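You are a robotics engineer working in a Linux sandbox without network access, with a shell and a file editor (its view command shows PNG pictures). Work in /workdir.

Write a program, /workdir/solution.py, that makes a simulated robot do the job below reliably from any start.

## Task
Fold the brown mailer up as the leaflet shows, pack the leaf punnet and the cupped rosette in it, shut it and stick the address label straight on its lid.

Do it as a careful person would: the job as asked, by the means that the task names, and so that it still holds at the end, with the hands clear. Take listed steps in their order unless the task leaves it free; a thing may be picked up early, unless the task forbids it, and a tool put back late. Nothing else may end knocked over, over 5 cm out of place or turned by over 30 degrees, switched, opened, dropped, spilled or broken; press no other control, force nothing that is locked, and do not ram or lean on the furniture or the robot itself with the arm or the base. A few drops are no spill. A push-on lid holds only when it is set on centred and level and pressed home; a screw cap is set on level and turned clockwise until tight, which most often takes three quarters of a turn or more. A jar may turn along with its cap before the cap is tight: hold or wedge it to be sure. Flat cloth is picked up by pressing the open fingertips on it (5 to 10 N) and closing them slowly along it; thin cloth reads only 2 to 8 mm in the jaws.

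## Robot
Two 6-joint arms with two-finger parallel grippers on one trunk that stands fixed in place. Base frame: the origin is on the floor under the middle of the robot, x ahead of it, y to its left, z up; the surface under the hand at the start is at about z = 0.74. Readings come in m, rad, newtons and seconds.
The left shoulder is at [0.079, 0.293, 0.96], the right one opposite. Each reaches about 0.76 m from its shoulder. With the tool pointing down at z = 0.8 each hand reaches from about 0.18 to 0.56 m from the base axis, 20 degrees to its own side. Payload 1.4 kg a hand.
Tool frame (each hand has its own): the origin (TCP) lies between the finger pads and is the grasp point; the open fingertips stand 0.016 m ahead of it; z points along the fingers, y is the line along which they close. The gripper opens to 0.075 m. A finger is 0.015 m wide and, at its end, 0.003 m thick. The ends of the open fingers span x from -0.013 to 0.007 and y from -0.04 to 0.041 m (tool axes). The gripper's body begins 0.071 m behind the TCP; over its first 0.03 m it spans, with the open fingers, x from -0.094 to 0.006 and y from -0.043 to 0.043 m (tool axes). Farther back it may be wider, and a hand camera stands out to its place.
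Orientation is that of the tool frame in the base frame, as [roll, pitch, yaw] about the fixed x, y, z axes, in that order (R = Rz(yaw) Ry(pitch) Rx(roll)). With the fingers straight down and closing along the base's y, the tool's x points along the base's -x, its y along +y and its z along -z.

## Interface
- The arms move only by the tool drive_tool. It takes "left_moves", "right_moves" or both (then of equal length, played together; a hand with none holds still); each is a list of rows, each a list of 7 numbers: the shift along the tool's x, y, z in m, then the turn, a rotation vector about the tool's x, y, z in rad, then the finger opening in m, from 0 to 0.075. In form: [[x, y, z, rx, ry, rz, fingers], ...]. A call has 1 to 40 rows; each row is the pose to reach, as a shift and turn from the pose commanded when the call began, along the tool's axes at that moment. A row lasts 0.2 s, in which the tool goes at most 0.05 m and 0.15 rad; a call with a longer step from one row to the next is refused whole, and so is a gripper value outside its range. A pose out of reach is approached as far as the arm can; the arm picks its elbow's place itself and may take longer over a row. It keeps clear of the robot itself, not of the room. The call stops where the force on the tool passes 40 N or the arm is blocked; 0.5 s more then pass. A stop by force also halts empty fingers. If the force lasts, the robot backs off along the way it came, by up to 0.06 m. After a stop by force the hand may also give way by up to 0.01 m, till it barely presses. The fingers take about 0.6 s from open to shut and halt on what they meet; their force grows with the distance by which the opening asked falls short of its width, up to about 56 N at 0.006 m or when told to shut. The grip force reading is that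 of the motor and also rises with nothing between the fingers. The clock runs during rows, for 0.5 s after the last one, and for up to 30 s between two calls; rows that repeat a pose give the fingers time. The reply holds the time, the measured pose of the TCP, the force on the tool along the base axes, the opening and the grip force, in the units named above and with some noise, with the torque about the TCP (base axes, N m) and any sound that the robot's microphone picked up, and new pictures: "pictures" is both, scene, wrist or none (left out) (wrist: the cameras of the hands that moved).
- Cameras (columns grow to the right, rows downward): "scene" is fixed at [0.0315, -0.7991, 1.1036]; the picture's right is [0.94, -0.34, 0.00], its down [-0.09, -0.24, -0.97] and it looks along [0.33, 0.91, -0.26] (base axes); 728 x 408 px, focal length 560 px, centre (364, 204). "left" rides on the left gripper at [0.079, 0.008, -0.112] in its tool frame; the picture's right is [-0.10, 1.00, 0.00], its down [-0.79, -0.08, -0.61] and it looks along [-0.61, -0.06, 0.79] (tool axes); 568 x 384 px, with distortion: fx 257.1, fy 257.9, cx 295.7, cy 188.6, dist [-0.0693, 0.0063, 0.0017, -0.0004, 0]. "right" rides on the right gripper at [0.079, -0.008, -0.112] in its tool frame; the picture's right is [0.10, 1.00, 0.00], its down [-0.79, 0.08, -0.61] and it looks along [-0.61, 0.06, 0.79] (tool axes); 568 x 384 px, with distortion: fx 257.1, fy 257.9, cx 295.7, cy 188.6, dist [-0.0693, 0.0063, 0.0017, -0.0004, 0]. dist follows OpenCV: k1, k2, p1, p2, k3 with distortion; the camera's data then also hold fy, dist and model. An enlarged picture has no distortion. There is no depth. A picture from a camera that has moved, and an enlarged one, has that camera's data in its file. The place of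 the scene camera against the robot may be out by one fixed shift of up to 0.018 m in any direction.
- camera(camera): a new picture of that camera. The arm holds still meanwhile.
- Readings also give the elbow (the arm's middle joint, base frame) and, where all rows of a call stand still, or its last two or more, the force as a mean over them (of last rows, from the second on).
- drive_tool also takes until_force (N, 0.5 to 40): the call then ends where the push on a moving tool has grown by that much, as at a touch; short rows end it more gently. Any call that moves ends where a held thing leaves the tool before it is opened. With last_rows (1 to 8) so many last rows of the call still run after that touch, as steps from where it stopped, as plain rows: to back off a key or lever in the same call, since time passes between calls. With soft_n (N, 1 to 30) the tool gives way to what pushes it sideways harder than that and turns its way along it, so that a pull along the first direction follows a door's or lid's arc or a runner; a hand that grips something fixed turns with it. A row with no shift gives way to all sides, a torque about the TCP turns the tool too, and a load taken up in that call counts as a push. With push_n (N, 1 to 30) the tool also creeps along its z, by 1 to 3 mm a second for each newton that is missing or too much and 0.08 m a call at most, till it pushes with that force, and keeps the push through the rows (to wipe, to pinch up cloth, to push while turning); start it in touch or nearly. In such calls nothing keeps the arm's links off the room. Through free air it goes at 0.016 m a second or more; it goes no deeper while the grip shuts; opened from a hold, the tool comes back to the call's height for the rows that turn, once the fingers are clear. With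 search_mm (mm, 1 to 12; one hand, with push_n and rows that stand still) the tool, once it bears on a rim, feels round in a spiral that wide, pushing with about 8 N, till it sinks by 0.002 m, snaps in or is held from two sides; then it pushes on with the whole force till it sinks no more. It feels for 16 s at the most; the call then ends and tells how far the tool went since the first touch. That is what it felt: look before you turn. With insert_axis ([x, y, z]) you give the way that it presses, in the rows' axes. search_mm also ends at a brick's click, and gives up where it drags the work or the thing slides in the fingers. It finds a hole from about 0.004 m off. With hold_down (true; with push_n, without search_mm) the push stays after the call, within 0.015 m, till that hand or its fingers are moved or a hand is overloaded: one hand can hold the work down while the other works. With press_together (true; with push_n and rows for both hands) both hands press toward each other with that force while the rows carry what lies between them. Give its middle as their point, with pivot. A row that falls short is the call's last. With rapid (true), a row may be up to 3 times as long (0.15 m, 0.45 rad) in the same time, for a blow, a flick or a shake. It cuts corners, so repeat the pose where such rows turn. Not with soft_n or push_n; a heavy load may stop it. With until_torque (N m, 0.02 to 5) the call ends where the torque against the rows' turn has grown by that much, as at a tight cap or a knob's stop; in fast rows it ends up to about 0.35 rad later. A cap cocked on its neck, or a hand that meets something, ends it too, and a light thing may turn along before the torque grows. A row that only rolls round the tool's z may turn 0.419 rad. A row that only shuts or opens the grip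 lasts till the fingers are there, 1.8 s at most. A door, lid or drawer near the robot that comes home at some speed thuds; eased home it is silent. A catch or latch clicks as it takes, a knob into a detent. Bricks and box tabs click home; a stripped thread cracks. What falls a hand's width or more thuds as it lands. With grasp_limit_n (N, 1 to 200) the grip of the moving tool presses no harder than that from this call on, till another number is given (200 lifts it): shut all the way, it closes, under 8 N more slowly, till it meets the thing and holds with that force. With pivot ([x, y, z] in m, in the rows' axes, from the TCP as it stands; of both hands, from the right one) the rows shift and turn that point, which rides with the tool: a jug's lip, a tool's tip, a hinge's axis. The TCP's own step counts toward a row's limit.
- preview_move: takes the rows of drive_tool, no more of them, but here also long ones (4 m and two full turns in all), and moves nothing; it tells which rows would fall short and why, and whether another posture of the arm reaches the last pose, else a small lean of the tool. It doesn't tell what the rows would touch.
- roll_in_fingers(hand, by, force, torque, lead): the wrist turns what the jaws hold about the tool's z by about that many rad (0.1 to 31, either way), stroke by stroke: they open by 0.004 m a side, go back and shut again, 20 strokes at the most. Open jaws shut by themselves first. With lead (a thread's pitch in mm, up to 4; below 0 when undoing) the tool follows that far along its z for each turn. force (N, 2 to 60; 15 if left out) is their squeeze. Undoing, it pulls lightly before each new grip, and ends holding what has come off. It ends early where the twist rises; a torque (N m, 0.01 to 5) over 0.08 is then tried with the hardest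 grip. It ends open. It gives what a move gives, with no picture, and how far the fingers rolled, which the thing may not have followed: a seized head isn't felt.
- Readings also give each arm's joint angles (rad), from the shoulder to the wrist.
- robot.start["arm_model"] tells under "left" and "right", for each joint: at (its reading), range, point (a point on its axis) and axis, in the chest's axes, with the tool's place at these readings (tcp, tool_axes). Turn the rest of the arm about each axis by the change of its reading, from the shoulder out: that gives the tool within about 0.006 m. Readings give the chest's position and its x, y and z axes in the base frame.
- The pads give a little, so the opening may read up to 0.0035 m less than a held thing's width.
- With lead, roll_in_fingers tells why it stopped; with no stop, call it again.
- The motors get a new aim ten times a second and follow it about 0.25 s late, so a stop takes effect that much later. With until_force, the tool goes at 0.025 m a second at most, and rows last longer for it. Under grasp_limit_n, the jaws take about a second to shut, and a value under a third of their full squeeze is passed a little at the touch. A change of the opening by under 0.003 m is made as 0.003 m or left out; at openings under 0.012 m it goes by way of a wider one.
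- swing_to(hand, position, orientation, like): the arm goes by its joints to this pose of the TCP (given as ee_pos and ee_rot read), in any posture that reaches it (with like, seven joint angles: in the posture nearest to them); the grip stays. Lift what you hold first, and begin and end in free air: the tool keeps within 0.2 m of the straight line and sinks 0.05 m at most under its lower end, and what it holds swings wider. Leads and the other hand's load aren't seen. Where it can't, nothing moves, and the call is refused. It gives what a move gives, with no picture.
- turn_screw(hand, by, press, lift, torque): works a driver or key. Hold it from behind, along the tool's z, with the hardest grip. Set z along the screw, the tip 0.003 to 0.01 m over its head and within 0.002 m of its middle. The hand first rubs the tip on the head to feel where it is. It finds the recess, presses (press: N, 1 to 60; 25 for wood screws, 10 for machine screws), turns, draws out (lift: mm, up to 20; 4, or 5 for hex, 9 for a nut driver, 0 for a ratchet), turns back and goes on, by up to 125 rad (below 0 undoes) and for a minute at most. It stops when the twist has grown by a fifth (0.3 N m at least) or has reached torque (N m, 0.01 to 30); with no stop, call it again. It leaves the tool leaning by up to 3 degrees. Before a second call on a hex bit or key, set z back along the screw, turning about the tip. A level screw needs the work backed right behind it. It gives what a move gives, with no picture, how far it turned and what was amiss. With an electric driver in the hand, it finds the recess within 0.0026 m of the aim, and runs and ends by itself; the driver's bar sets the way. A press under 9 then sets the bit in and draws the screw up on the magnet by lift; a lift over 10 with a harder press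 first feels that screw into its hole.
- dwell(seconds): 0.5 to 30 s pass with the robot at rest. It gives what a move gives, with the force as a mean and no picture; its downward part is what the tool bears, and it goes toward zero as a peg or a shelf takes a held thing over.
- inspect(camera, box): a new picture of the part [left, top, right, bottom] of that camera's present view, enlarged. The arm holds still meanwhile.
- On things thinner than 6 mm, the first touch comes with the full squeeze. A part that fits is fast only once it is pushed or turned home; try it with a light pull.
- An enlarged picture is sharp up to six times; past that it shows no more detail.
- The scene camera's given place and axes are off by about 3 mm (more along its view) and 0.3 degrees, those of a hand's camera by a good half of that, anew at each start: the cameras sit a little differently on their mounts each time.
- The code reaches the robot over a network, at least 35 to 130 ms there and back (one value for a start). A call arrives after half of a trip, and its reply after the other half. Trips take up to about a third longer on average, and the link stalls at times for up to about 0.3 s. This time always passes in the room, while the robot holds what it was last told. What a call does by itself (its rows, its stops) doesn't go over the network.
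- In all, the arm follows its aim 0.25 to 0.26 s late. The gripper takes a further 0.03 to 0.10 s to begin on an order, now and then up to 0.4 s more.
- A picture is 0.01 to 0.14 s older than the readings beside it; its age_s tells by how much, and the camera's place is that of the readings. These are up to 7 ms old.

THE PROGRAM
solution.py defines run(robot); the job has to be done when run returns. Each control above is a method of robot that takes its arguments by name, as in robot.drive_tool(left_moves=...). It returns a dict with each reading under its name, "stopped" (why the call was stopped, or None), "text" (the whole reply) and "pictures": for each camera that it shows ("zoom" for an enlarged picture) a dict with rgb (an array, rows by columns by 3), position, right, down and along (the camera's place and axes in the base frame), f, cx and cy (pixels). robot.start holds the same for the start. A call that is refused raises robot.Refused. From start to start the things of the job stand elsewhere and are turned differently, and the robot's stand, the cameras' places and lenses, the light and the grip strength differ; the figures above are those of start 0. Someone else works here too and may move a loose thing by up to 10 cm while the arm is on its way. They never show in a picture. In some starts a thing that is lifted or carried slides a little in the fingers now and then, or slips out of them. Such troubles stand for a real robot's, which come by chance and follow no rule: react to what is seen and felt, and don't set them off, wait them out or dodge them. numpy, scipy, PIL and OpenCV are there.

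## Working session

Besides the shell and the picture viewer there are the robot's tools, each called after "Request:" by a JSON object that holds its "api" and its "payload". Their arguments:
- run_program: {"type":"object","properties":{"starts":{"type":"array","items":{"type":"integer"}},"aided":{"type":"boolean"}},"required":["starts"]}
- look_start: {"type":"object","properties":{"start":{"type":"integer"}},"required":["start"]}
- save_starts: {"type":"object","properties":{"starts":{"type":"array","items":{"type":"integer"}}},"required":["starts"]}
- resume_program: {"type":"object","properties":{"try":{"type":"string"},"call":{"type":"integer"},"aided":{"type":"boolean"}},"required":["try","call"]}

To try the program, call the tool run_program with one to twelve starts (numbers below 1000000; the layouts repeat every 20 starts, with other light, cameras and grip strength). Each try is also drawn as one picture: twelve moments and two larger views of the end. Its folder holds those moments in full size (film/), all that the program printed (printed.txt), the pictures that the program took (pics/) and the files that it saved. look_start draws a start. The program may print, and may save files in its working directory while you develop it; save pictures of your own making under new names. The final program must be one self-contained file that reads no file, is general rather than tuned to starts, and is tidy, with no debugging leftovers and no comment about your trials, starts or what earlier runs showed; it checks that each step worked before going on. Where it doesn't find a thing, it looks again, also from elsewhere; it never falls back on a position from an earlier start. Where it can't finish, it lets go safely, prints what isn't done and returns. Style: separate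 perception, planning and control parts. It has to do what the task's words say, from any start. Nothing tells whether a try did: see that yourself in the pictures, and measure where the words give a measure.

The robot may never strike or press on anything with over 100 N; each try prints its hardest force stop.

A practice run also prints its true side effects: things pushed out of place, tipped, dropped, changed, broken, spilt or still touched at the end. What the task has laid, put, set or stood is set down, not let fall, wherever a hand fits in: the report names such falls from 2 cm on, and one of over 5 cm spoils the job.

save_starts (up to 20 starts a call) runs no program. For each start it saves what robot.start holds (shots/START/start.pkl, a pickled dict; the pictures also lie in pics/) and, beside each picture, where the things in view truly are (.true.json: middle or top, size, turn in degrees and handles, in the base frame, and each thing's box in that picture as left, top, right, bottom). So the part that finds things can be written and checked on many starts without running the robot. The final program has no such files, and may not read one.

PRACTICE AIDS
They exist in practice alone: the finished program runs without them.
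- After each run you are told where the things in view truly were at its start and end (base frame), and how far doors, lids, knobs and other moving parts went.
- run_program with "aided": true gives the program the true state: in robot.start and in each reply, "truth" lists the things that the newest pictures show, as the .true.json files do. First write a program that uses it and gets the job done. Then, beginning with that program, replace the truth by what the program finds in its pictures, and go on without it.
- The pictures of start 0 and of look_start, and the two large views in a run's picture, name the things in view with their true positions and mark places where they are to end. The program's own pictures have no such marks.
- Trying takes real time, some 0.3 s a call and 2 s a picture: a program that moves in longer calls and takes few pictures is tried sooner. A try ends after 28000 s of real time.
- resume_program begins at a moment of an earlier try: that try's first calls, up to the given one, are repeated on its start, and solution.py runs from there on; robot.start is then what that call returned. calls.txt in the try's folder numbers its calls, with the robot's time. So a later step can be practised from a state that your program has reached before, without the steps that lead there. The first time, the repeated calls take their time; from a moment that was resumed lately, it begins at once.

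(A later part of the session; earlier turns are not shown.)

```bash
cd /workdir/src; cat d_things.py; sed -n 1,90p c_cam.py
```

```text
# ======================================================================
# Perception: the other things, by their patterns of colour
# ======================================================================

def tint(rgb, blur):
    """Brightness and two hues on a log scale, so that differences do not depend on the light."""
    mix = np.array([[0.2, 0.25, 0.15], [1.3, -1.3, 0], [0.4, 0.4, -0.8]], np.float32)
    return np.log(cv2.GaussianBlur(rgb.astype(np.float32), (0, 0), blur) + 12) @ mix.T


class Look:
    """How a thing looks: patches (u, v, width, length, colour) on a ground, in mm; one without a length is a disc.

    At each scale, coarse to fine, it is told by pairs of nearby points whose colours differ.
    """

    def __init__(self, ground, patches, scales, plane=np.eye(4)):
        self.scales, self.plane = np.array(scales) * MM, plane
        self.radius = max(np.hypot(abs(u) + width / 2, abs(v) + length / 2) for u, v, width, length, _ in patches) * MM
        cell = self.scales[-1] / 2
        steps = np.arange(-self.radius - 3 * self.scales[0], self.radius + 3 * self.scales[0], cell)
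        us, vs = np.meshgrid(steps / MM, steps / MM)
        canvas = np.full(us.shape + (3,), ground)
        for u, v, width, length, colour in patches:
            inside = np.maximum(np.abs(us - u) / width, np.abs(vs - v) / length) if length else np.hypot(us - u, vs - v) / width
            canvas[inside < 0.5] = colour
        self.pairs = [self._pairs(tint(canvas, 0.6 * scale / cell), steps[0], cell, scale) for scale in self.scales]

    def _pairs(self, painting, corner, cell, scale):
        u, v, turn = grid(*[np.arange(-self.radius, self.radius, scale / 2)] * 2, np.arange(8) * np.pi / 8)
        middles, halves = np.c_[u, v], scale * np.c_[np.cos(turn), np.sin(turn)]
        ends = np.stack([middles + halves, middles - halves])
        differences = np.subtract(*sample(painting, (ends - corner) / cell))
        strengths = np.linalg.norm(differences, axis=1)
        left, chosen = np.flatnonzero(strengths > 0.16), []
        while len(left):
            chosen.append(left[strengths[left].argmax()])
            left = left[np.linalg.norm(middles[left] - middles[chosen[-1]], axis=1) > 2.1 * scale]
        return apply(self.plane, np.pad(ends[:, chosen], ((0, 0), (0, 0), (0, 1)))), differences[chosen]

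    def rate(self, pictures, poses, level):
        """How well the pictures show the thing at each pose, up to 1."""
        ends, wanted = self.pairs[level]
        size = np.linalg.norm(wanted, axis=1)
        total, count = 0, 0.3 * len(size)
        for picture in pictures:
            local = (inv(picture.pose) @ poses).astype(np.float32)
            distance = np.median(np.linalg.norm(local[:, :3, 3], axis=1))
            image = tint(picture.rgb, max(0.5 * self.scales[level] * picture.focal[0] / distance, 0.5))
            points = [apply(local, end).astype(np.float32) for end in ends]
            found = sample(image, picture.pixels(points[0])) - sample(image, picture.pixels(points[1]))
            along = (found * wanted).sum(2) / size
            astray = np.sqrt(np.maximum((found ** 2).sum(2) - along ** 2, 0))
            seen = picture.sees((points[0] + points[1]) / 2)
            total += (np.tanh(1.5 * np.maximum(along - 0.7 * astray, -0.2 * size) / size) * seen).sum(1)
            count += seen.sum(1)
        return total / count

    def refine(self, pictures, poses):
        """The best pose near the given ones, and its rating."""
        last = len(self.scales) - 1
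        for level, step in [*enumerate(self.scales / 2), (last, self.scales[-1] / 4), (last, self.scales[-1] / 10)]:
            u, v, turn = grid(*[np.arange(-2, 3) * step] * 3)
            tried = poses[:, None] @ level_pose(u, v, 0, turn / self.radius)
            ratings = self.rate(pictures, tried.reshape(-1, 4, 4), level).reshape(len(poses), -1)
            best = np.argsort(-ratings.max(1))[:1 + len(poses) // 3]
            poses = tried[best, ratings[best].argmax(1)]
        return poses[0], ratings.max()

    def search(self, pictures, frame, reach, turn):
        """The best pose within (u, v) `reach` and the angle `turn` of a frame, and its rating."""
        step = 1.3 * self.scales[0]
        u, v, yaw = grid(*(np.linspace(-span, span, 2 * int(span / by) + 1) * (span >= by)
                           for span, by in ((reach[0], step), (reach[1], step), (turn, 1.5 * step / self.radius))))
        poses = frame @ level_pose(u, v, 0, yaw)
        ratings = np.concatenate([self.rate(pictures, part, 0) for part in np.array_split(poses, 1 + len(poses) // 20000)])
        return self.refine(pictures, poses[np.argsort(-ratings)[:24]])


WOOD, BOARD, KRAFT, WHITE = (118, 98, 75), (88, 64, 47), (190, 160, 118), (240, 242, 240)
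LABEL_PATCHES = [(0, 0, 62, 72, WHITE), (0, 0, 50, 22, (208, 210, 208)), (0, -24, 42, 13, (150, 152, 152)),
                 (0, 26.5, 62, 19, (91, 152, 94)), (0, 26.5, 52, 7, (150, 190, 150))]
LEAVES = [(u, 0, 14, 38, colour) for u, colour in ((-28, (120, 160, 90)), (-9, (220, 155, 145)), (10, (140, 165, 175)),
                                                   (28, (135, 105, 130)))]
LOOKS = {
    "leaflet": Look((125, 105, 85), [(0, 159, 430, 318, (205, 192, 168))], (24, 12, 6), pose(rot_x(np.pi / 2 - LEAFLET_LEAN), np.zeros(3))),
    "label": Look(WOOD, [(0, 50.5, 118, 109, (90, 94, 98)), *LABEL_PATCHES], (9, 4, 2, 1)),
    "loose label": Look(KRAFT, LABEL_PATCHES, (6, 3, 1.5, 1)),
    "board": Look(WOOD, [(0, 0, 130, 220, BOARD), (0, -50, 80, 48, (150, 135, 120)), (0, 50, 42, 0, (140, 100, 92))], (12, 6, 3)),
    "punnet": Look(BOARD, [(0, 0, 85, 52, (180, 135, 88)), (0, 0, 81, 48, (95, 72, 52)), *LEAVES], (7, 3.5, 1.6, 1),
                   shift(0.017 * Z)),
    "rosette": Look(BOARD, [(0, 0, 49, 0, (170, 165, 150)), (0, 0, 45.5, 0, (85, 76, 64)), (0, 0, 35, 0, (155, 95, 95))],
                    (6, 3, 1.5, 1), shift(0.019 * Z))}

# ======================================================================
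# Perception: cameras
# ======================================================================

class Picture:
    """A picture with its lens and the pose of its camera in the base frame."""

    def __init__(self, data):
        self.rgb = np.asarray(data["rgb"])
        self.height, self.width = self.rgb.shape[:2]
        self.focal = np.array([data["f"], data.get("fy", data["f"])], float)
        self.centre = np.array([data["cx"], data["cy"]], float)
        self.dist = None if data.get("dist") is None else np.asarray(data["dist"], float)
        U, _, V = np.linalg.svd(np.array([data["right"], data["down"], data["along"]], float).T)
        self.pose = pose(U @ V, data["position"])
        self.depth = np.full((self.height, self.width), 9, np.float32)

    def pixels(self, points):
        """Where points given in the camera's frame appear."""
        depth = np.maximum(points[..., 2], 1e-3)
        x, y = points[..., 0] / depth, points[..., 1] / depth
        if self.dist is not None:
            k1, k2, p1, p2, k3 = self.dist
            r2 = np.minimum(x * x + y * y, 4.0)
            gain = 1 + r2 * (k1 + r2 * (k2 + r2 * k3))
            x, y = (x * gain + 2 * p1 * x * y + p2 * (r2 + 2 * x * x),
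                    y * gain + p1 * (r2 + 2 * y * y) + 2 * p2 * x * y)
        return self.centre + self.focal * np.stack([x, y], -1)

    def project(self, points):
        return self.pixels(apply(inv(self.pose), points))

    def rays(self, pixels):
        """Directions of sight in the base frame."""
        seen = (np.asarray(pixels, float) - self.centre) / self.focal
        x, y = seen[..., 0], seen[..., 1]
        if self.dist is not None:
            k1, k2, p1, p2, k3 = self.dist
            for _ in range(8):
                r2 = x * x + y * y
                gain = 1 + r2 * (k1 + r2 * (k2 + r2 * k3))
                x, y = ((seen[..., 0] - 2 * p1 * x * y - p2 * (r2 + 2 * x * x)) / gain,
                        (seen[..., 1] - p1 * (r2 + 2 * y * y) - 2 * p2 * x * y) / gain)
        return np.stack([x, y, np.ones_like(x)], -1) @ self.pose[:3, :3].T

    def on_level(self, pixels, z):
        rays = self.rays(pixels)
        return self.pose[:3, 3] + rays * ((z - self.pose[2, 3]) / rays[..., 2:3])

    def hide(self, balls):
        """Note how far each pixel sees before it meets the trunk or one of the balls."""
        rays = self.rays(np.stack(np.meshgrid(np.arange(1.5, self.width, 4), np.arange(1.5, self.height, 4)), -1))
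        rays /= np.linalg.norm(rays, axis=2, keepdims=True)
        eye, radii = self.pose[:3, 3], balls[:, 3] + 1.5 * MM
        along = rays @ (balls[:, :3] - eye).T
        met = (along > radii) & (((balls[:, :3] - eye) ** 2).sum(1) - along ** 2 < radii ** 2)
        depth = np.where(met, along - radii, 9).min(2)
        depth[Blocks(TRUNK).cover(eye, eye + 2 * rays.reshape(-1, 3)).reshape(depth.shape)] = 0
        depth = cv2.erode(depth.astype(np.float32), np.ones((2, 2), np.uint8))
        self.depth = cv2.resize(depth, (self.width, self.height), interpolation=cv2.INTER_NEAREST)
        self.depth[:4] = self.depth[-4:] = self.depth[:, :4] = self.depth[:, -4:] = 0

    def sees(self, points):
        """Which points, given in the camera's frame, are in the picture and not behind the robot."""
        ahead = (points[..., 2] > 0.02) & (np.hypot(points[..., 0], points[..., 1]) < 1.7 * points[..., 2])
        return ahead & (sample(self.depth, self.pixels(points), 0.0) > np.linalg.norm(points, axis=-1))

    def brightness(self, blur):
        return np.log(cv2.GaussianBlur(self.rgb.astype(np.float32).sum(2), (0, 0), blur) + 30)

    def level_view(self, image, z, corner, size, cell):
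        """An image of this camera redrawn on a level plane (rows along x), and where it is valid."""
        i, j = np.meshgrid(np.arange(size[0]), np.arange(size[1]), indexing="ij")
        points = apply(inv(self.pose), np.stack([corner[0] + i * cell, corner[1] + j * cell, np.full(i.shape, z)], -1))
        return sample(image, self.pixels(points)), self.sees(points)


def sample(image, pixels, outside=None):
    """Values of an image at fractional pixels."""
    shape = pixels.shape[:-1]
    flat = np.clip(pixels.reshape(-1, 2), -1e4, 1e4).astype(np.float32)
    count = len(flat)
    if count == 0:
        return np.zeros(shape + image.shape[2:], image.dtype)
    flat = np.resize(flat, (-(-count // 512), 512, 2))
    border = cv2.BORDER_REPLICATE if outside is None else cv2.BORDER_CONSTANT
    values = cv2.remap(image, flat, None, cv2.INTER_LINEAR, borderMode=border, borderValue=outside or 0)
    return values.reshape((-1,) + image.shape[2:])[:count].reshape(shape + image.shape[2:])
```

```bash
cd /workdir; grep -h "look \(rosette\|punnet\|label\|board\)" runs/105_start3/dev.txt runs/105_start8/dev.txt runs/105_start6/dev.txt; sleep 200; cat /tmp/dry.txt
```

```text
  #57 look rosette 0.27 r=0.34 (423 255 -99) err 1.0 2.6 140.8°
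  #59 look rosette 0.01 r=0.57 (423 254 -129) err 0.7 1.6 111.2°
  #61 look punnet 0.27 r=0.19 (510 305 120) err 0.3 2.9 -0.2°
  #63 look punnet 0.01 r=0.39 (510 305 119) err 0.4 2.6 -0.7°
  #65 look label 0.27 r=0.31 (467 -358 -100) err 1.1 -1.0 0.1°
  #67 look label 0.01 r=0.38 (467 -358 -101) err 1.1 -1.6 -0.6°
  #69 look board 0.06 r=0.25 (465 285 119) err -1.4 7.1 -0.9°
  #409 look rosette 0.03 r=0.55 (416 265 -172) err 0.3 1.6 72.1°
  #445 look punnet 0.03 r=0.32 (506 309 115) err -0.6 2.2 -0.7°
  #57 look rosette 0.27 r=0.22 (529 300 -109) err -0.4 1.4 66.8°
  #59 look rosette 0.01 r=0.54 (530 299 -48) err 0.7 0.8 127.5°
  #61 look punnet 0.27 r=0.10 (523 398 -176) err 0.6 0.2 -0.5°
  #63 look punnet 0.01 r=0.32 (523 400 -176) err 0.3 2.1 -0.2°
  #65 look label 0.27 r=0.37 (364 -314 -89) err 0.7 -1.6 1.0°
  #67 look label 0.01 r=0.50 (364 -316 -89) err 1.0 -2.9 0.6°
  #69 look board 0.06 r=0.33 (528 351 -176) err 1.6 3.0 0.0°
  #401 look rosette 0.03 r=0.51 (530 299 8) err 0.7 0.7 -175.5°
  #432 look punnet 0.03 r=0.30 (524 400 -176) err 1.0 2.1 -0.0°
  #57 look rosette 0.27 r=0.35 (380 242 -56) err 0.7 0.3 49.7°
  #59 look rosette 0.01 r=0.54 (380 243 -180) err 1.1 0.4 -73.6°
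  #61 look punnet 0.27 r=0.20 (284 269 -104) err 2.5 1.7 2.0°
  #63 look punnet 0.01 r=0.44 (284 268 -105) err 2.1 1.3 1.4°
  #65 look label 0.27 r=0.33 (340 -382 -117) err 0.8 -0.2 1.6°
  #67 look label 0.01 r=0.48 (340 -383 -118) err 0.6 -1.6 0.9°
  #69 look board 0.06 r=0.23 (328 261 -105) err -2.2 7.0 1.0°
```

```bash
cd /workdir; cat /tmp/dry.txt; ls /tmp/fake*.txt; ps aux | grep -c fake; wc -l src/*.py; cat dev/dry.sh
```

```text
== 1: done sticking the label on #310 end real 117 t=982
== 2: done sticking the label on #299 end real 110 t=954
== 3: done sticking the label on #322 end real 124 t=1025
== 4: done sticking the label on #331 end real 124 t=1026
== 6: done sticking the label on #315 end real 123 t=988
== 8: done sticking the label on #312 end real 116 t=971
/tmp/fake0.txt
/tmp/fake1.txt
/tmp/fake10.txt
/tmp/fake11.txt
/tmp/fake12.txt
/tmp/fake13.txt
/tmp/fake14.txt
/tmp/fake15.txt
/tmp/fake16.txt
/tmp/fake17.txt
/tmp/fake18.txt
/tmp/fake19.txt
/tmp/fake2.txt
/tmp/fake3.txt
/tmp/fake4.txt
/tmp/fake5.txt
/tmp/fake6.txt
/tmp/fake7.txt
/tmp/fake8.txt
/tmp/fake9.txt
1
   184 src/a_geom.py
   120 src/b_body.py
    96 src/b_box.py
    39 src/b_scene.py
    90 src/c_cam.py
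   197 src/d_flat.py
    95 src/d_things.py
   202 src/d_track.py
    59 src/e_plan.py
   248 src/e_stroke.py
   247 src/f_ctl.py
   222 src/g_folds.py
    33 src/h_goods.py
   119 src/i_lid.py
    47 src/j_label.py
   173 src/k_hands.py
   186 src/l_eye.py
   484 src/m_job.py
  2841 total
#!/bin/bash
# dry runs: prints only the bad lines
cd /workdir/dev
printf '%s\n' "$@" | xargs -P2 -I{} sh -c 'OMP_NUM_THREADS=1 OPENBLAS_NUM_THREADS=1 python3 fake.py {} > /tmp/fake{}.txt 2>&1'
for n in "$@"; do echo "== $n: $(grep -E '^done|^FAILED' /tmp/fake$n.txt) $(tail -1 /tmp/fake$n.txt)"; grep -E "TROUBLE|cost ([3-9][0-9]|[0-9]{3,})\." /tmp/fake$n.txt | cut -c1-150 | head -5; done
```

```bash
cd /workdir; cat src/m_job.py
```

```text
# ======================================================================
# The job
# ======================================================================

def usual_site(x, yaw=-90):
    return level_pose(x, 0, TABLE_TOP + CARD / 2, yaw * DEG)


class Job:
    """The steps in their order. Each is repeated, from what the pictures then show, till it has worked."""

    def __init__(self, robot):
        self.rig, self.scene, self.spring = Rig(robot), Scene(), Spring()
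        self.hands = Hands(self.rig, self.scene)
        self.eye = Eye(self.hands)
        self.holds, self.latched = {}, set()

    @property
    def mailer(self):
        return self.scene.mailer

    def stages(self):
        return {"finding the things": self.eye.survey, "raising the walls": self.raise_walls,
                "folding the sides": self.fold_sides, "packing": self.pack, "folding the wings": self.fold_wings,
                "shutting the lid": self.shut, "sticking the label on": self.label}

    def achieve(self, name, least, step, tries=4):
        """Repeat a step till the crease rests at that angle or more."""
        self.repeat(f"the {name} fold", lambda: self.mailer.degrees(name) >= least, step, family(name), tries)

    def repeat(self, what, done, step, creases=(), tries=4):
        for _ in range(tries):
            if done():
                return
            try:
                step()
            except Trouble as trouble:
                print(f"{what}: {trouble}; looking again")
                self.recover(creases)
        if not done():
            raise Trouble(f"{what} did not work")

    def recover(self, creases):
        """Clear the hands off the mailer and measure it afresh; the creases that were being folded may have sprung back."""
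        self.clear()
        sprung = self.mailer.folded(**{name: 0.55 * self.mailer.degrees(name) for name in creases[:3]})
        for reach in (0.04, 0.12):
            with contextlib.suppress(Trouble):
                return self.track(nearest_hand(self.mailer.pose), dict.fromkeys(creases, 35), reach, [sprung])
        raise Trouble("the mailer is lost")

    def track(self, hand, spreads=None, reach=0.016, others=()):
        """Measure the mailer. A pinched wall and all that the latched sides hold are known to stand square."""
        square = [name for side in self.latched for name in (*side_parts(side), side + " front ear", side + " back ear", "front", "back")]
        square += ["front"] * ("front" in self.holds.values())
        self.scene.mailer, *others = (mailer.folded(**dict.fromkeys(square, 90)) for mailer in (self.mailer, *others))
        self.eye.track(hand, (spreads or {}) | dict.fromkeys(square, 0), reach, others)

    def clear(self):
        """Let go with both hands and park them, as far as that can be done."""
        for hand in sorted(HANDS, key=self.holds.__contains__):
            if self.rig[hand].tip()[2] < 0.99 or hand in self.holds:
                self.release(hand)
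        for hand in HANDS * 2:
            with contextlib.suppress(Trouble):
                self.hands.park(hand)

    def release(self, hand):
        if self.holds.pop(hand, None) == "front" and not self.latched:
            self.scene.mailer = self.mailer.placed(self.mailer.pose @ shift(0.015 * Y)).folded(front=50)
        self.hands.let_go(hand)

    def release_all(self):
        for hand in list(self.holds):
            self.release(hand)

    # ------------------------------------------------------------------ holding the mailer, and moving it

    def team(self, hand, hold, *works, without=()):
        """The other hand's hold, which keeps out of the way of this hand's strokes, and those strokes."""
        strokes = [self.hands.plan(hand, keys, NO_ARM, without) for keys in works]
        staying = max(hold[::-1], key=lambda key: np.linalg.norm(key.push))
        staying.later_cost = staying.cost(self.hands.judge(OTHER[hand], swept(strokes), without))
        return [self.hands.plan(OTHER[hand], hold, NO_ARM, without), *strokes]

    def hold(self, stroke, panel, **options):
        self.release_all()
        self.hands.make_way(stroke)
        self.hands.follow(stroke, **options)
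        self.holds[stroke.hand] = panel

    def site_for(self, plan, usual):
        return choose_site(self.mailer, plan, usual, {hand: self.hands.judge(hand, NO_ARM) for hand in HANDS})

    def cost_of(self, strokes):
        return total_cost(strokes, self.hands.judge("left").things)

    def drag_for(self, plan, usual):
        """Drag the open blank to where the planned strokes are easy; tell which hand should work."""
        best, site, worker = min(((*self.site_for(partial(plan, hand), usual)[::-1], hand) for hand in HANDS), key=lambda found: found[0])
        for bother in (3, 8, 30, 60):
            here, hand = min((self.cost_of(plan(hand, self.mailer)), hand) for hand in HANDS)
            if here < min(best + bother, 100):
                return hand
            self.drag(site, worker)
        raise Trouble("the blank could not be brought to where there is room")

    def drag(self, site, onlooker):
        self.hands.drag(site)
        self.hands.park(OTHER[onlooker])
        self.track(onlooker, reach=0.024)

    def pinch_front(self, hand, later_cost):
        """Take the front wall in a way that will also suit later; if there is no room for that, first drag the blank out."""
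        sprung = "front" in self.holds.values() and not self.latched
        self.release_all()
        if sprung:
            self.track(hand, {"front": 10}, 0.028)
        for dragged in (False, True):
            keys = take_front(self.mailer, hand)
            keys[-1].later_cost = later_cost
            stroke = self.hands.plan(hand, keys, NO_ARM)
            if dragged or stroke.cost < later_cost.min() + 30:
                break
            self.drag(self.site_for(lambda mailer, **options: [self.hands.plan(hand, take_front(mailer, hand), NO_ARM, **options)],
                                    usual_site(0.37))[0], hand)
        self.hold(stroke, "front")
        arm = self.rig[hand]
        self.scene.mailer = self.mailer.placed(shift(arm.lag() * [1, 1, 0]) @ self.mailer.pose)
        if not CARD / 3 < arm.width < 1.6 * CARD:
            raise Trouble("the front wall is not between the fingers")

    def bring(self, hand, site, room=NO_ARM):
        """Take the mailer to the site by its front wall and hold it down there, clear of the other arm's room."""
        arm, judge, goal = self.rig[hand], self.hands.judge(hand, room), self.mailer.placed(site).folded(front=90)
        key = take_front(goal, hand)[-1]
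        kept = judge.cost((site @ inv(self.mailer.site()) @ arm.tool())[None], key.span(), goal.boxes())[0]
        if self.holds.get(hand) != "front" or kept > key.cost(judge).min() + 10:
            self.pinch_front(hand, key.cost(judge))
        self.hands.park(OTHER[hand])
        self.hands.transport(hand, site)
        self.hands.press(hand, 20)
        self.track(OTHER[hand], {"back": 4}, 0.02)
        if abs(apply(inv(self.mailer.poses()["front"]), arm.tip())[2]) > 0.008:
            raise Trouble("the front wall has left the fingers")

    def overfold(self, hand, name, rest, keys_for, spreads):
        """Fold a crease so far that it should spring back to `rest`, and learn from where it does."""
        top = self.spring.top_for(name, rest)
        self.hands.do(hand, keys_for(top))
        self.scene.mailer = self.mailer.folded(**{name: rest})
        self.track(hand, {name: 15} | spreads)
        self.spring.note(name, top, self.mailer.degrees(name))

    # ------------------------------------------------------------------ the front and back walls

    def raise_walls(self):
        self.achieve("back", 8, self.scoop)
        self.achieve("back", 20, self.lift_back)
        self.achieve("front", 35, self.sweep)
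        self.achieve("back", 84, self.set_back)

    def plan_scoop(self, hand, mailer, **options):
        return self.team(hand, hold_down(mailer, "base", -25 * SIDE[hand], -12, 75), scoop_back(mailer, hand), **options)

    def plan_sweep(self, hand, mailer, **options):
        return self.team(hand, rock(mailer, OTHER[hand]), sweep_front(mailer, hand), **options)

    def plan_set_back(self, hand, mailer, **options):
        hold = hold_down(mailer, OTHER[hand] + " inner", -175 * SIDE[hand], 0, 60)
        return self.team(hand, hold, push_back(mailer, hand, self.spring.top_for("back", 92)), **options)

    def scoop(self):
        self.release_all()
        hand = self.drag_for(self.plan_scoop, usual_site(0.29))
        self.hold(self.plan_scoop(hand, self.mailer)[0], "base")
        self.track(hand, reach=0.008)
        self.hands.do(hand, scoop_back(self.mailer, hand))
        self.track(hand, {"back": 12, "lid": 8, hand + " wing": 15})

    def lift_back(self):
        hand = self.hold_flat()
        self.hands.do(hand, push_back(self.mailer, hand, 65))
        self.track(hand, {"back": 12, "lid": 8, hand + " wing": 8})

    def sweep(self):
        def plan(hand, mailer, **options):
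            return self.plan_sweep(hand, mailer, **options) + self.plan_set_back(hand, mailer.folded(front=50), **options)

        self.release_all()
        hand = self.drag_for(plan, usual_site(0.345))
        before = self.mailer
        try:
            self.hold(self.plan_sweep(hand, before)[0], "back")
            self.hands.do(hand, sweep_front(before, hand))
        finally:
            self.scene.mailer = self.mailer.folded(front=50)
            self.hold(self.plan_set_back(hand, before.folded(front=50))[0], "inner")
        self.track(hand, {"front": 25, "back": 12, "lid": 5})

    def hold_flat(self):
        """Have one hand press the blank down by a side flap; tell the other hand."""
        for holder, panel in self.holds.items():
            if panel == "inner" and self.plan_set_back(OTHER[holder], self.mailer)[1].cost < 50:
                return OTHER[holder]
        self.release_all()
        hand = self.drag_for(self.plan_set_back, usual_site(0.31))
        self.hold(self.plan_set_back(hand, self.mailer)[0], "inner")
        return hand

    def set_back(self):
        hand = self.hold_flat()
        self.overfold(hand, "back", 92, partial(push_back, self.mailer, hand), dict.fromkeys(family("back")[1:], 10) | {"front": 5})

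    # ------------------------------------------------------------------ the sides

    def fold_sides(self):
        self.release_all()
        for side in sorted(HANDS, key=lambda side: sum(self.side_site(side, works)[1] for works in (ear_works, roll_works))):
            for wall in WALLS:
                self.achieve(f"{side} {wall} ear", EAR_LEAST, partial(self.set_ear, side, wall))
            self.repeat(f"the {side} wall", lambda: side in self.latched, partial(self.roll, side), side_parts(side))

    def plan_side(self, side, works, mailer, **options):
        mailer = mailer.folded(front=90)
        return self.team(side, take_front(mailer, OTHER[side])[-1:], *works(mailer, side), **options)

    def side_site(self, side, works):
        usual = usual_site(0.39 if works is roll_works else 0.37, -90 - 7 * SIDE[side])
        return self.site_for(partial(self.plan_side, side, works), usual)

    def hold_for(self, side, works):
        """Have the other hand hold the mailer down by its front wall, at a site that suits this side's works."""
        def cost():
            held = self.holds.get(OTHER[side]) == "front"
            return self.cost_of([self.hands.plan(side, keys) for keys in works(self.mailer, side)]) if held else np.inf

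        if cost() < 12:
            return
        site, best = self.side_site(side, works)
        for bother in (6, 12, 30, 60):
            if cost() < min(best + bother, 100):
                return
            self.bring(OTHER[side], site, swept(self.plan_side(side, works, self.mailer.placed(site))[1:]))
        raise Trouble("the mailer could not be brought to where there is room")

    def set_ear(self, side, wall):
        self.hold_for(side, ear_works)
        self.overfold(side, f"{side} {wall} ear", 93, partial(fold_ear, self.mailer, side, wall), {"back": 5})

    def roll(self, side):
        """Roll a side in, squeeze it and push its tab home, which clicks."""
        self.hold_for(side, roll_works)
        hands, parts, clicks = self.hands, side_parts(side), self.rig.clicks
        stood, stroke = self.side_stands(side), hands.plan(side, roll_side(self.mailer, side))
        if stroke.rows[0][1].opening:
            hands.follow(stroke)
        else:
            self.reach_under(stroke)
            hands.follow(stroke, approach=False, parts=slice(1, None))
        self.scene.mailer = self.mailer.folded(**dict.fromkeys(parts, 90))
        for force in (14, 18, 22):
            self.flatten(side)
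            self.stroke_down(side, force)
            if self.rig.clicks > clicks:
                break
        self.rig.grip(side, 0.03)
        hands.do(side, press_ridge(self.mailer, side, 18), onward=True)
        if self.rig.clicks == clicks:
            self.rig.dwell(20)
        self.track(side, dict.fromkeys(parts, 12) | {"back": 5}, others=[self.mailer.folded(**dict.fromkeys(parts, 50))])
        if self.side_stands(side) and (stood or self.rig.clicks > clicks):
            self.latched.add(side)

    def side_stands(self, side):
        outer, top, inner = map(self.mailer.degrees, side_parts(side))
        return outer > 78 and top + inner > 155

    def reach_under(self, stroke):
        """Tip the held mailer while the stroke's finger gets under its side flap."""
        holder = OTHER[stroke.hand]
        low = self.rig[holder].goal
        self.hands.lift(holder, 0.021)
        self.scene.mailer = stroke.rows[0][1].mailer
        self.hands.follow(stroke, parts=slice(1))
        self.hands.move(holder, low)
        self.hands.press(holder, 20)

    def flatten(self, side):
        """Squeeze the rolled wall flat, which also tells where it stands. Rocking frees a tab that has caught on the base."""
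        arm, (across, along) = self.rig[side], self.mailer.pose[:3, :2].T
        self.rig.grip(side, 0, rows=6, grasp_limit_n=45)
        if arm.width > 1.25 * WALL_WIDTH:
            ways = [from_rotvec(along * SIDE[side] * angle * DEG) @ arm.goal[:3, :3] for angle in (12, -3, 14, 0)]
            self.hands.move(side, *tip_pose(np.array(ways), apply(arm.goal, TIP)))
        if not 0.7 * WALL_WIDTH < arm.width < 1.25 * WALL_WIDTH:
            raise Trouble("the wall is not flat between the jaws")
        off = across @ (arm.tip() - apply(self.mailer.pose, SIDE[side] * RIDGE * X))
        self.scene.mailer = self.mailer.placed(shift(off * across) @ self.mailer.pose)

    def stroke_down(self, side, force):
        """Let the jaws slide down the wall with a light grip, so that they draw its inner half toward the slot."""
        arm, across = self.rig[side], self.mailer.pose[:3, 0]
        astride = shift(across * (across @ arm.lag())) @ arm.goal
        self.rig.grip(side, arm.width + 0.004, rows=3, grasp_limit_n=9)
        self.rig.grip(side, 0, rows=8)
        self.hands.move(side, shift(-0.01 * Z) @ astride, speed=0.015, push=-force * Z)
        self.hands.press(side, 0)
        self.rig.grip(side, arm.width + 0.004, grasp_limit_n=200)
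        self.hands.move(side, astride)

    # ------------------------------------------------------------------ the goods

    def plan_finish(self, held, box, **options):
        """The strokes that pack, shut and label the box; `held` is how the label will lie in the hand."""
        plan, places = partial(self.hands.plan, other_arm=NO_ARM, **options), self.scene.places
        winged = box.folded(**{side + " wing": 92 for side in HANDS})
        return [*(plan(nearest_hand(places[name]), set_in(box, good, inv(good.grip))) for name, good in GOODS.items()),
                *(stroke for side in HANDS for stroke in self.team(side, take_lid(box, OTHER[side]), fold_wing(box, side, 148), **options)),
                *self.plan_flap(winged.folded(lid=54, tuck=12), **options),
                *[plan(nearest_hand(places["label"]), lay_label(winged.folded(lid=90, tuck=90), held))] * 2]

    def place_box(self):
        label = self.scene.places["label"]
        _, held, _ = choose_label_grip(label, [self.mailer.placed(usual_site(0.39, yaw)) for yaw in (-100, -90, -80)],
                                       self.hands.judge(nearest_hand(label), NO_ARM, ["label", "feeder"]))
        site, _ = self.site_for(partial(self.plan_finish, held), usual_site(0.4))
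        self.repeat("placing the box", lambda: apart(site[None], self.mailer.site())[0] < 0.5,
                    lambda: self.bring(next(iter(self.holds), "left"), site))
        self.clear()

    def pack(self):
        self.place_box()
        for name in GOODS:
            self.repeat(f"packing the {name}", lambda: name not in self.scene.places, partial(self.put_in, name))

    def put_in(self, name):
        good, hands = GOODS[name], self.hands
        hand = self.eye.find(name)
        arm = self.rig[hand]
        self.track(hand)
        grasps = self.scene.places[name] @ good.turns @ good.grip
        grasp = grasps[hands.judge(hand, without=["board", name]).cost(grasps, OPEN, {}).argmin()]
        hands.go(hand, shift(0.045 * Z) @ grasp, OPEN)
        hands.move(hand, grasp)
        self.rig.settle(hand)
        self.rig.grip(hand, 0, rows=10, grasp_limit_n=good.squeeze)
        width = arm.width
        if abs(width - good.size[1]) > 0.008:
            raise Trouble(f"the {name} is not in the jaws")
        hands.move(hand, shift(0.06 * Z) @ grasp, carrying=True)
        del self.scene.places[name]
        before, above, near, down = (key.poses()[0] for key in set_in(self.mailer, good, inv(good.grip)))
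        hands.go(hand, before, settle=False)
        for T, speed in ((above, 0.04), (near, 0.03)):
            hands.move(hand, T, speed=speed, carrying=True)
            self.rig.settle(hand)
        hands.move(hand, down, speed=0.015, carrying=True)
        self.rig.grip(hand, width + 0.006)
        hands.move(hand, above, before)
        self.rig.grip(hand, OPEN, grasp_limit_n=200)

    # ------------------------------------------------------------------ the lid

    def fold_wings(self):
        self.track("left", {"lid": 5})
        for side in ("right", "left"):
            self.achieve(side + " wing", 86, partial(self.set_wing, side))

    def hold_lid(self, hand):
        if self.holds.get(hand) != "lid":
            other = OTHER[hand]
            self.hold(self.team(other, take_lid(self.mailer, hand), fold_wing(self.mailer, other, 148))[0], "lid", parts=slice(-1))
            self.track(other, {"lid": 5})

    def set_wing(self, side):
        self.hold_lid(OTHER[side])
        self.overfold(side, side + " wing", 93, partial(fold_wing, self.mailer, side), {"lid": 5})

    def shut(self):
        self.repeat("shutting the lid", lambda: self.mailer.degrees("lid") >= 87, self.advance_lid, ["lid", "tuck"], 9)
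        self.clear()

    def advance_lid(self):
        lid, tuck = self.mailer.degrees("lid"), self.mailer.degrees("tuck")
        if tuck < 8 or lid < 30:
            self.bend_flap()
        elif lid + tuck < 160:
            self.tuck_flap()
        else:
            self.release_all()
            self.hands.do("right", press_lid(self.mailer, "right", 16))
            self.track("right", {"lid": 6})

    def bend_flap(self):
        self.hold_lid("right")
        self.hands.park("left")
        self.hands.carry("right", "lid", self.mailer.folded(lid=LID_TILT), down=4)
        self.track("left", {"lid": 6, "tuck": 5})
        keys = lower_lid(self.mailer, "left")
        self.hands.do("left", keys[:3])
        self.release("right")
        self.hands.park("right")
        self.hands.do("left", keys[3:] + bend_tuck(self.mailer, "left"), onward=True)
        self.track("left", {"lid": 12, "tuck": 14})

    def plan_flap(self, mailer, **options):
        return self.team("left", back_box(mailer.folded(lid=36, tuck=110), "right"), tuck_in(mailer, "left"), **options)

    def tuck_flap(self):
        """The left finger guides the flap into the box, while the right one backs the box and then presses the lid."""
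        hands, left, before = self.hands, self.rig["left"], self.mailer
        self.hold(self.plan_flap(before)[0], "back")
        self.scene.mailer = before
        stroke, along = hands.plan("left", tuck_in(before, "left")), before.pose[:3, 1]
        hands.follow(stroke, braced=True, parts=slice(-1))
        inside, key = stroke.rows[-1]
        hands.move("left", inside, speed=0.02)
        hands.play({hand: [self.rig[hand].goal] * 4 for hand in HANDS}, None, dict.fromkeys(HANDS, np.zeros(3)))
        self.holds = {"left": "tuck"}
        self.scene.mailer = key.mailer.placed(shift(along * (along @ left.lag())) @ before.pose)
        hands.move("right", shift(0.02 * along) @ self.rig["right"].goal)
        pressing = hands.plan("right", press_lid(self.mailer, "right", 14))
        hands.follow(pressing, parts=slice(1))
        hands.move("left", left.goal @ shift(-0.075 * Z))
        self.holds = {}
        hands.park("left")
        hands.follow(pressing, approach=False, parts=slice(1, None))
        self.track("right", {"lid": 6, "tuck": 0}, 0.028, others=[self.mailer.folded(lid=54, tuck=62)])

    # ------------------------------------------------------------------ the label

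    def label(self):
        self.repeat("the label", lambda: "label" not in self.scene.places, self.stick_label)

    def stick_label(self):
        hand = self.eye.find("label")
        held = self.peel(hand)
        self.lay(hand, held)
        self.scene.places["feeder"] = self.scene.places.pop("label")
        self.clear()

    def peel(self, hand):
        """Pinch the label's free end and peel it off its feeder; tell how it lies in the hand."""
        label, hands = self.scene.places["label"], self.hands
        grip, held, cost = choose_label_grip(label, [self.mailer], hands.judge(hand, NO_ARM, ["label", "feeder"]))
        if cost > 100:
            raise Trouble("the label cannot be brought to the lid")
        hands.go(hand, grip @ shift(-0.05 * Z), 0.04)
        for T in (grip @ shift(-0.02 * Z), grip):
            hands.move(hand, T)
            self.rig.settle(hand)
        self.rig.grip(hand, 0, rows=6)
        ways = np.array([(0, 3, 15), (0, 12, 30), (0, 25, 50), (0, 25, 100)]) * MM
        hands.move(hand, *shift(ways @ label[:3, :3].T) @ grip, speed=0.03)
        return held

    def lay(self, hand, held):
        """Roll the label on, pin it with the other hand, slide the finger out from under it and dab it down."""
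        hands, other, mailer = self.hands, OTHER[hand], self.mailer
        hands.do(hand, lay_label(mailer, held))
        pin = dab(mailer, 0, 22, 6)
        hands.do(other, [Key(mailer, "base", (15, 25, 100)), *pin[:4]])
        T = self.rig[hand].goal
        opened = [T @ shift(np.sign(T[2, 1]) * width / 2 * Y) for width in (0.004, 0.008, 0.012, 0.012, 0.012)]
        hands.play({hand: opened}, {hand: [0.004, 0.008, 0.012]})
        ways = np.array([(0, -35, 4), (30 * SIDE[hand], -40, 20), (120 * SIDE[hand], -40, 60)]) * MM
        hands.move(hand, *shift(ways @ mailer.pose[:3, :3].T) @ opened[-1], speed=0.025)
        hands.park(hand)
        hands.do(other, pin[4:] + [key for v in (8, -6, -18, -30, 31) for key in dab(mailer, 0, v, 6)], onward=True)


def run(robot):
    job = Job(robot)
    stages = job.stages()
    try:
        for name, stage in list(stages.items()):
            stage()
            del stages[name]
    except (Trouble, robot.Refused) as trouble:
        print(f"Giving up: {trouble}. Not done: {', '.join(stages)}.")
        job.clear()
```

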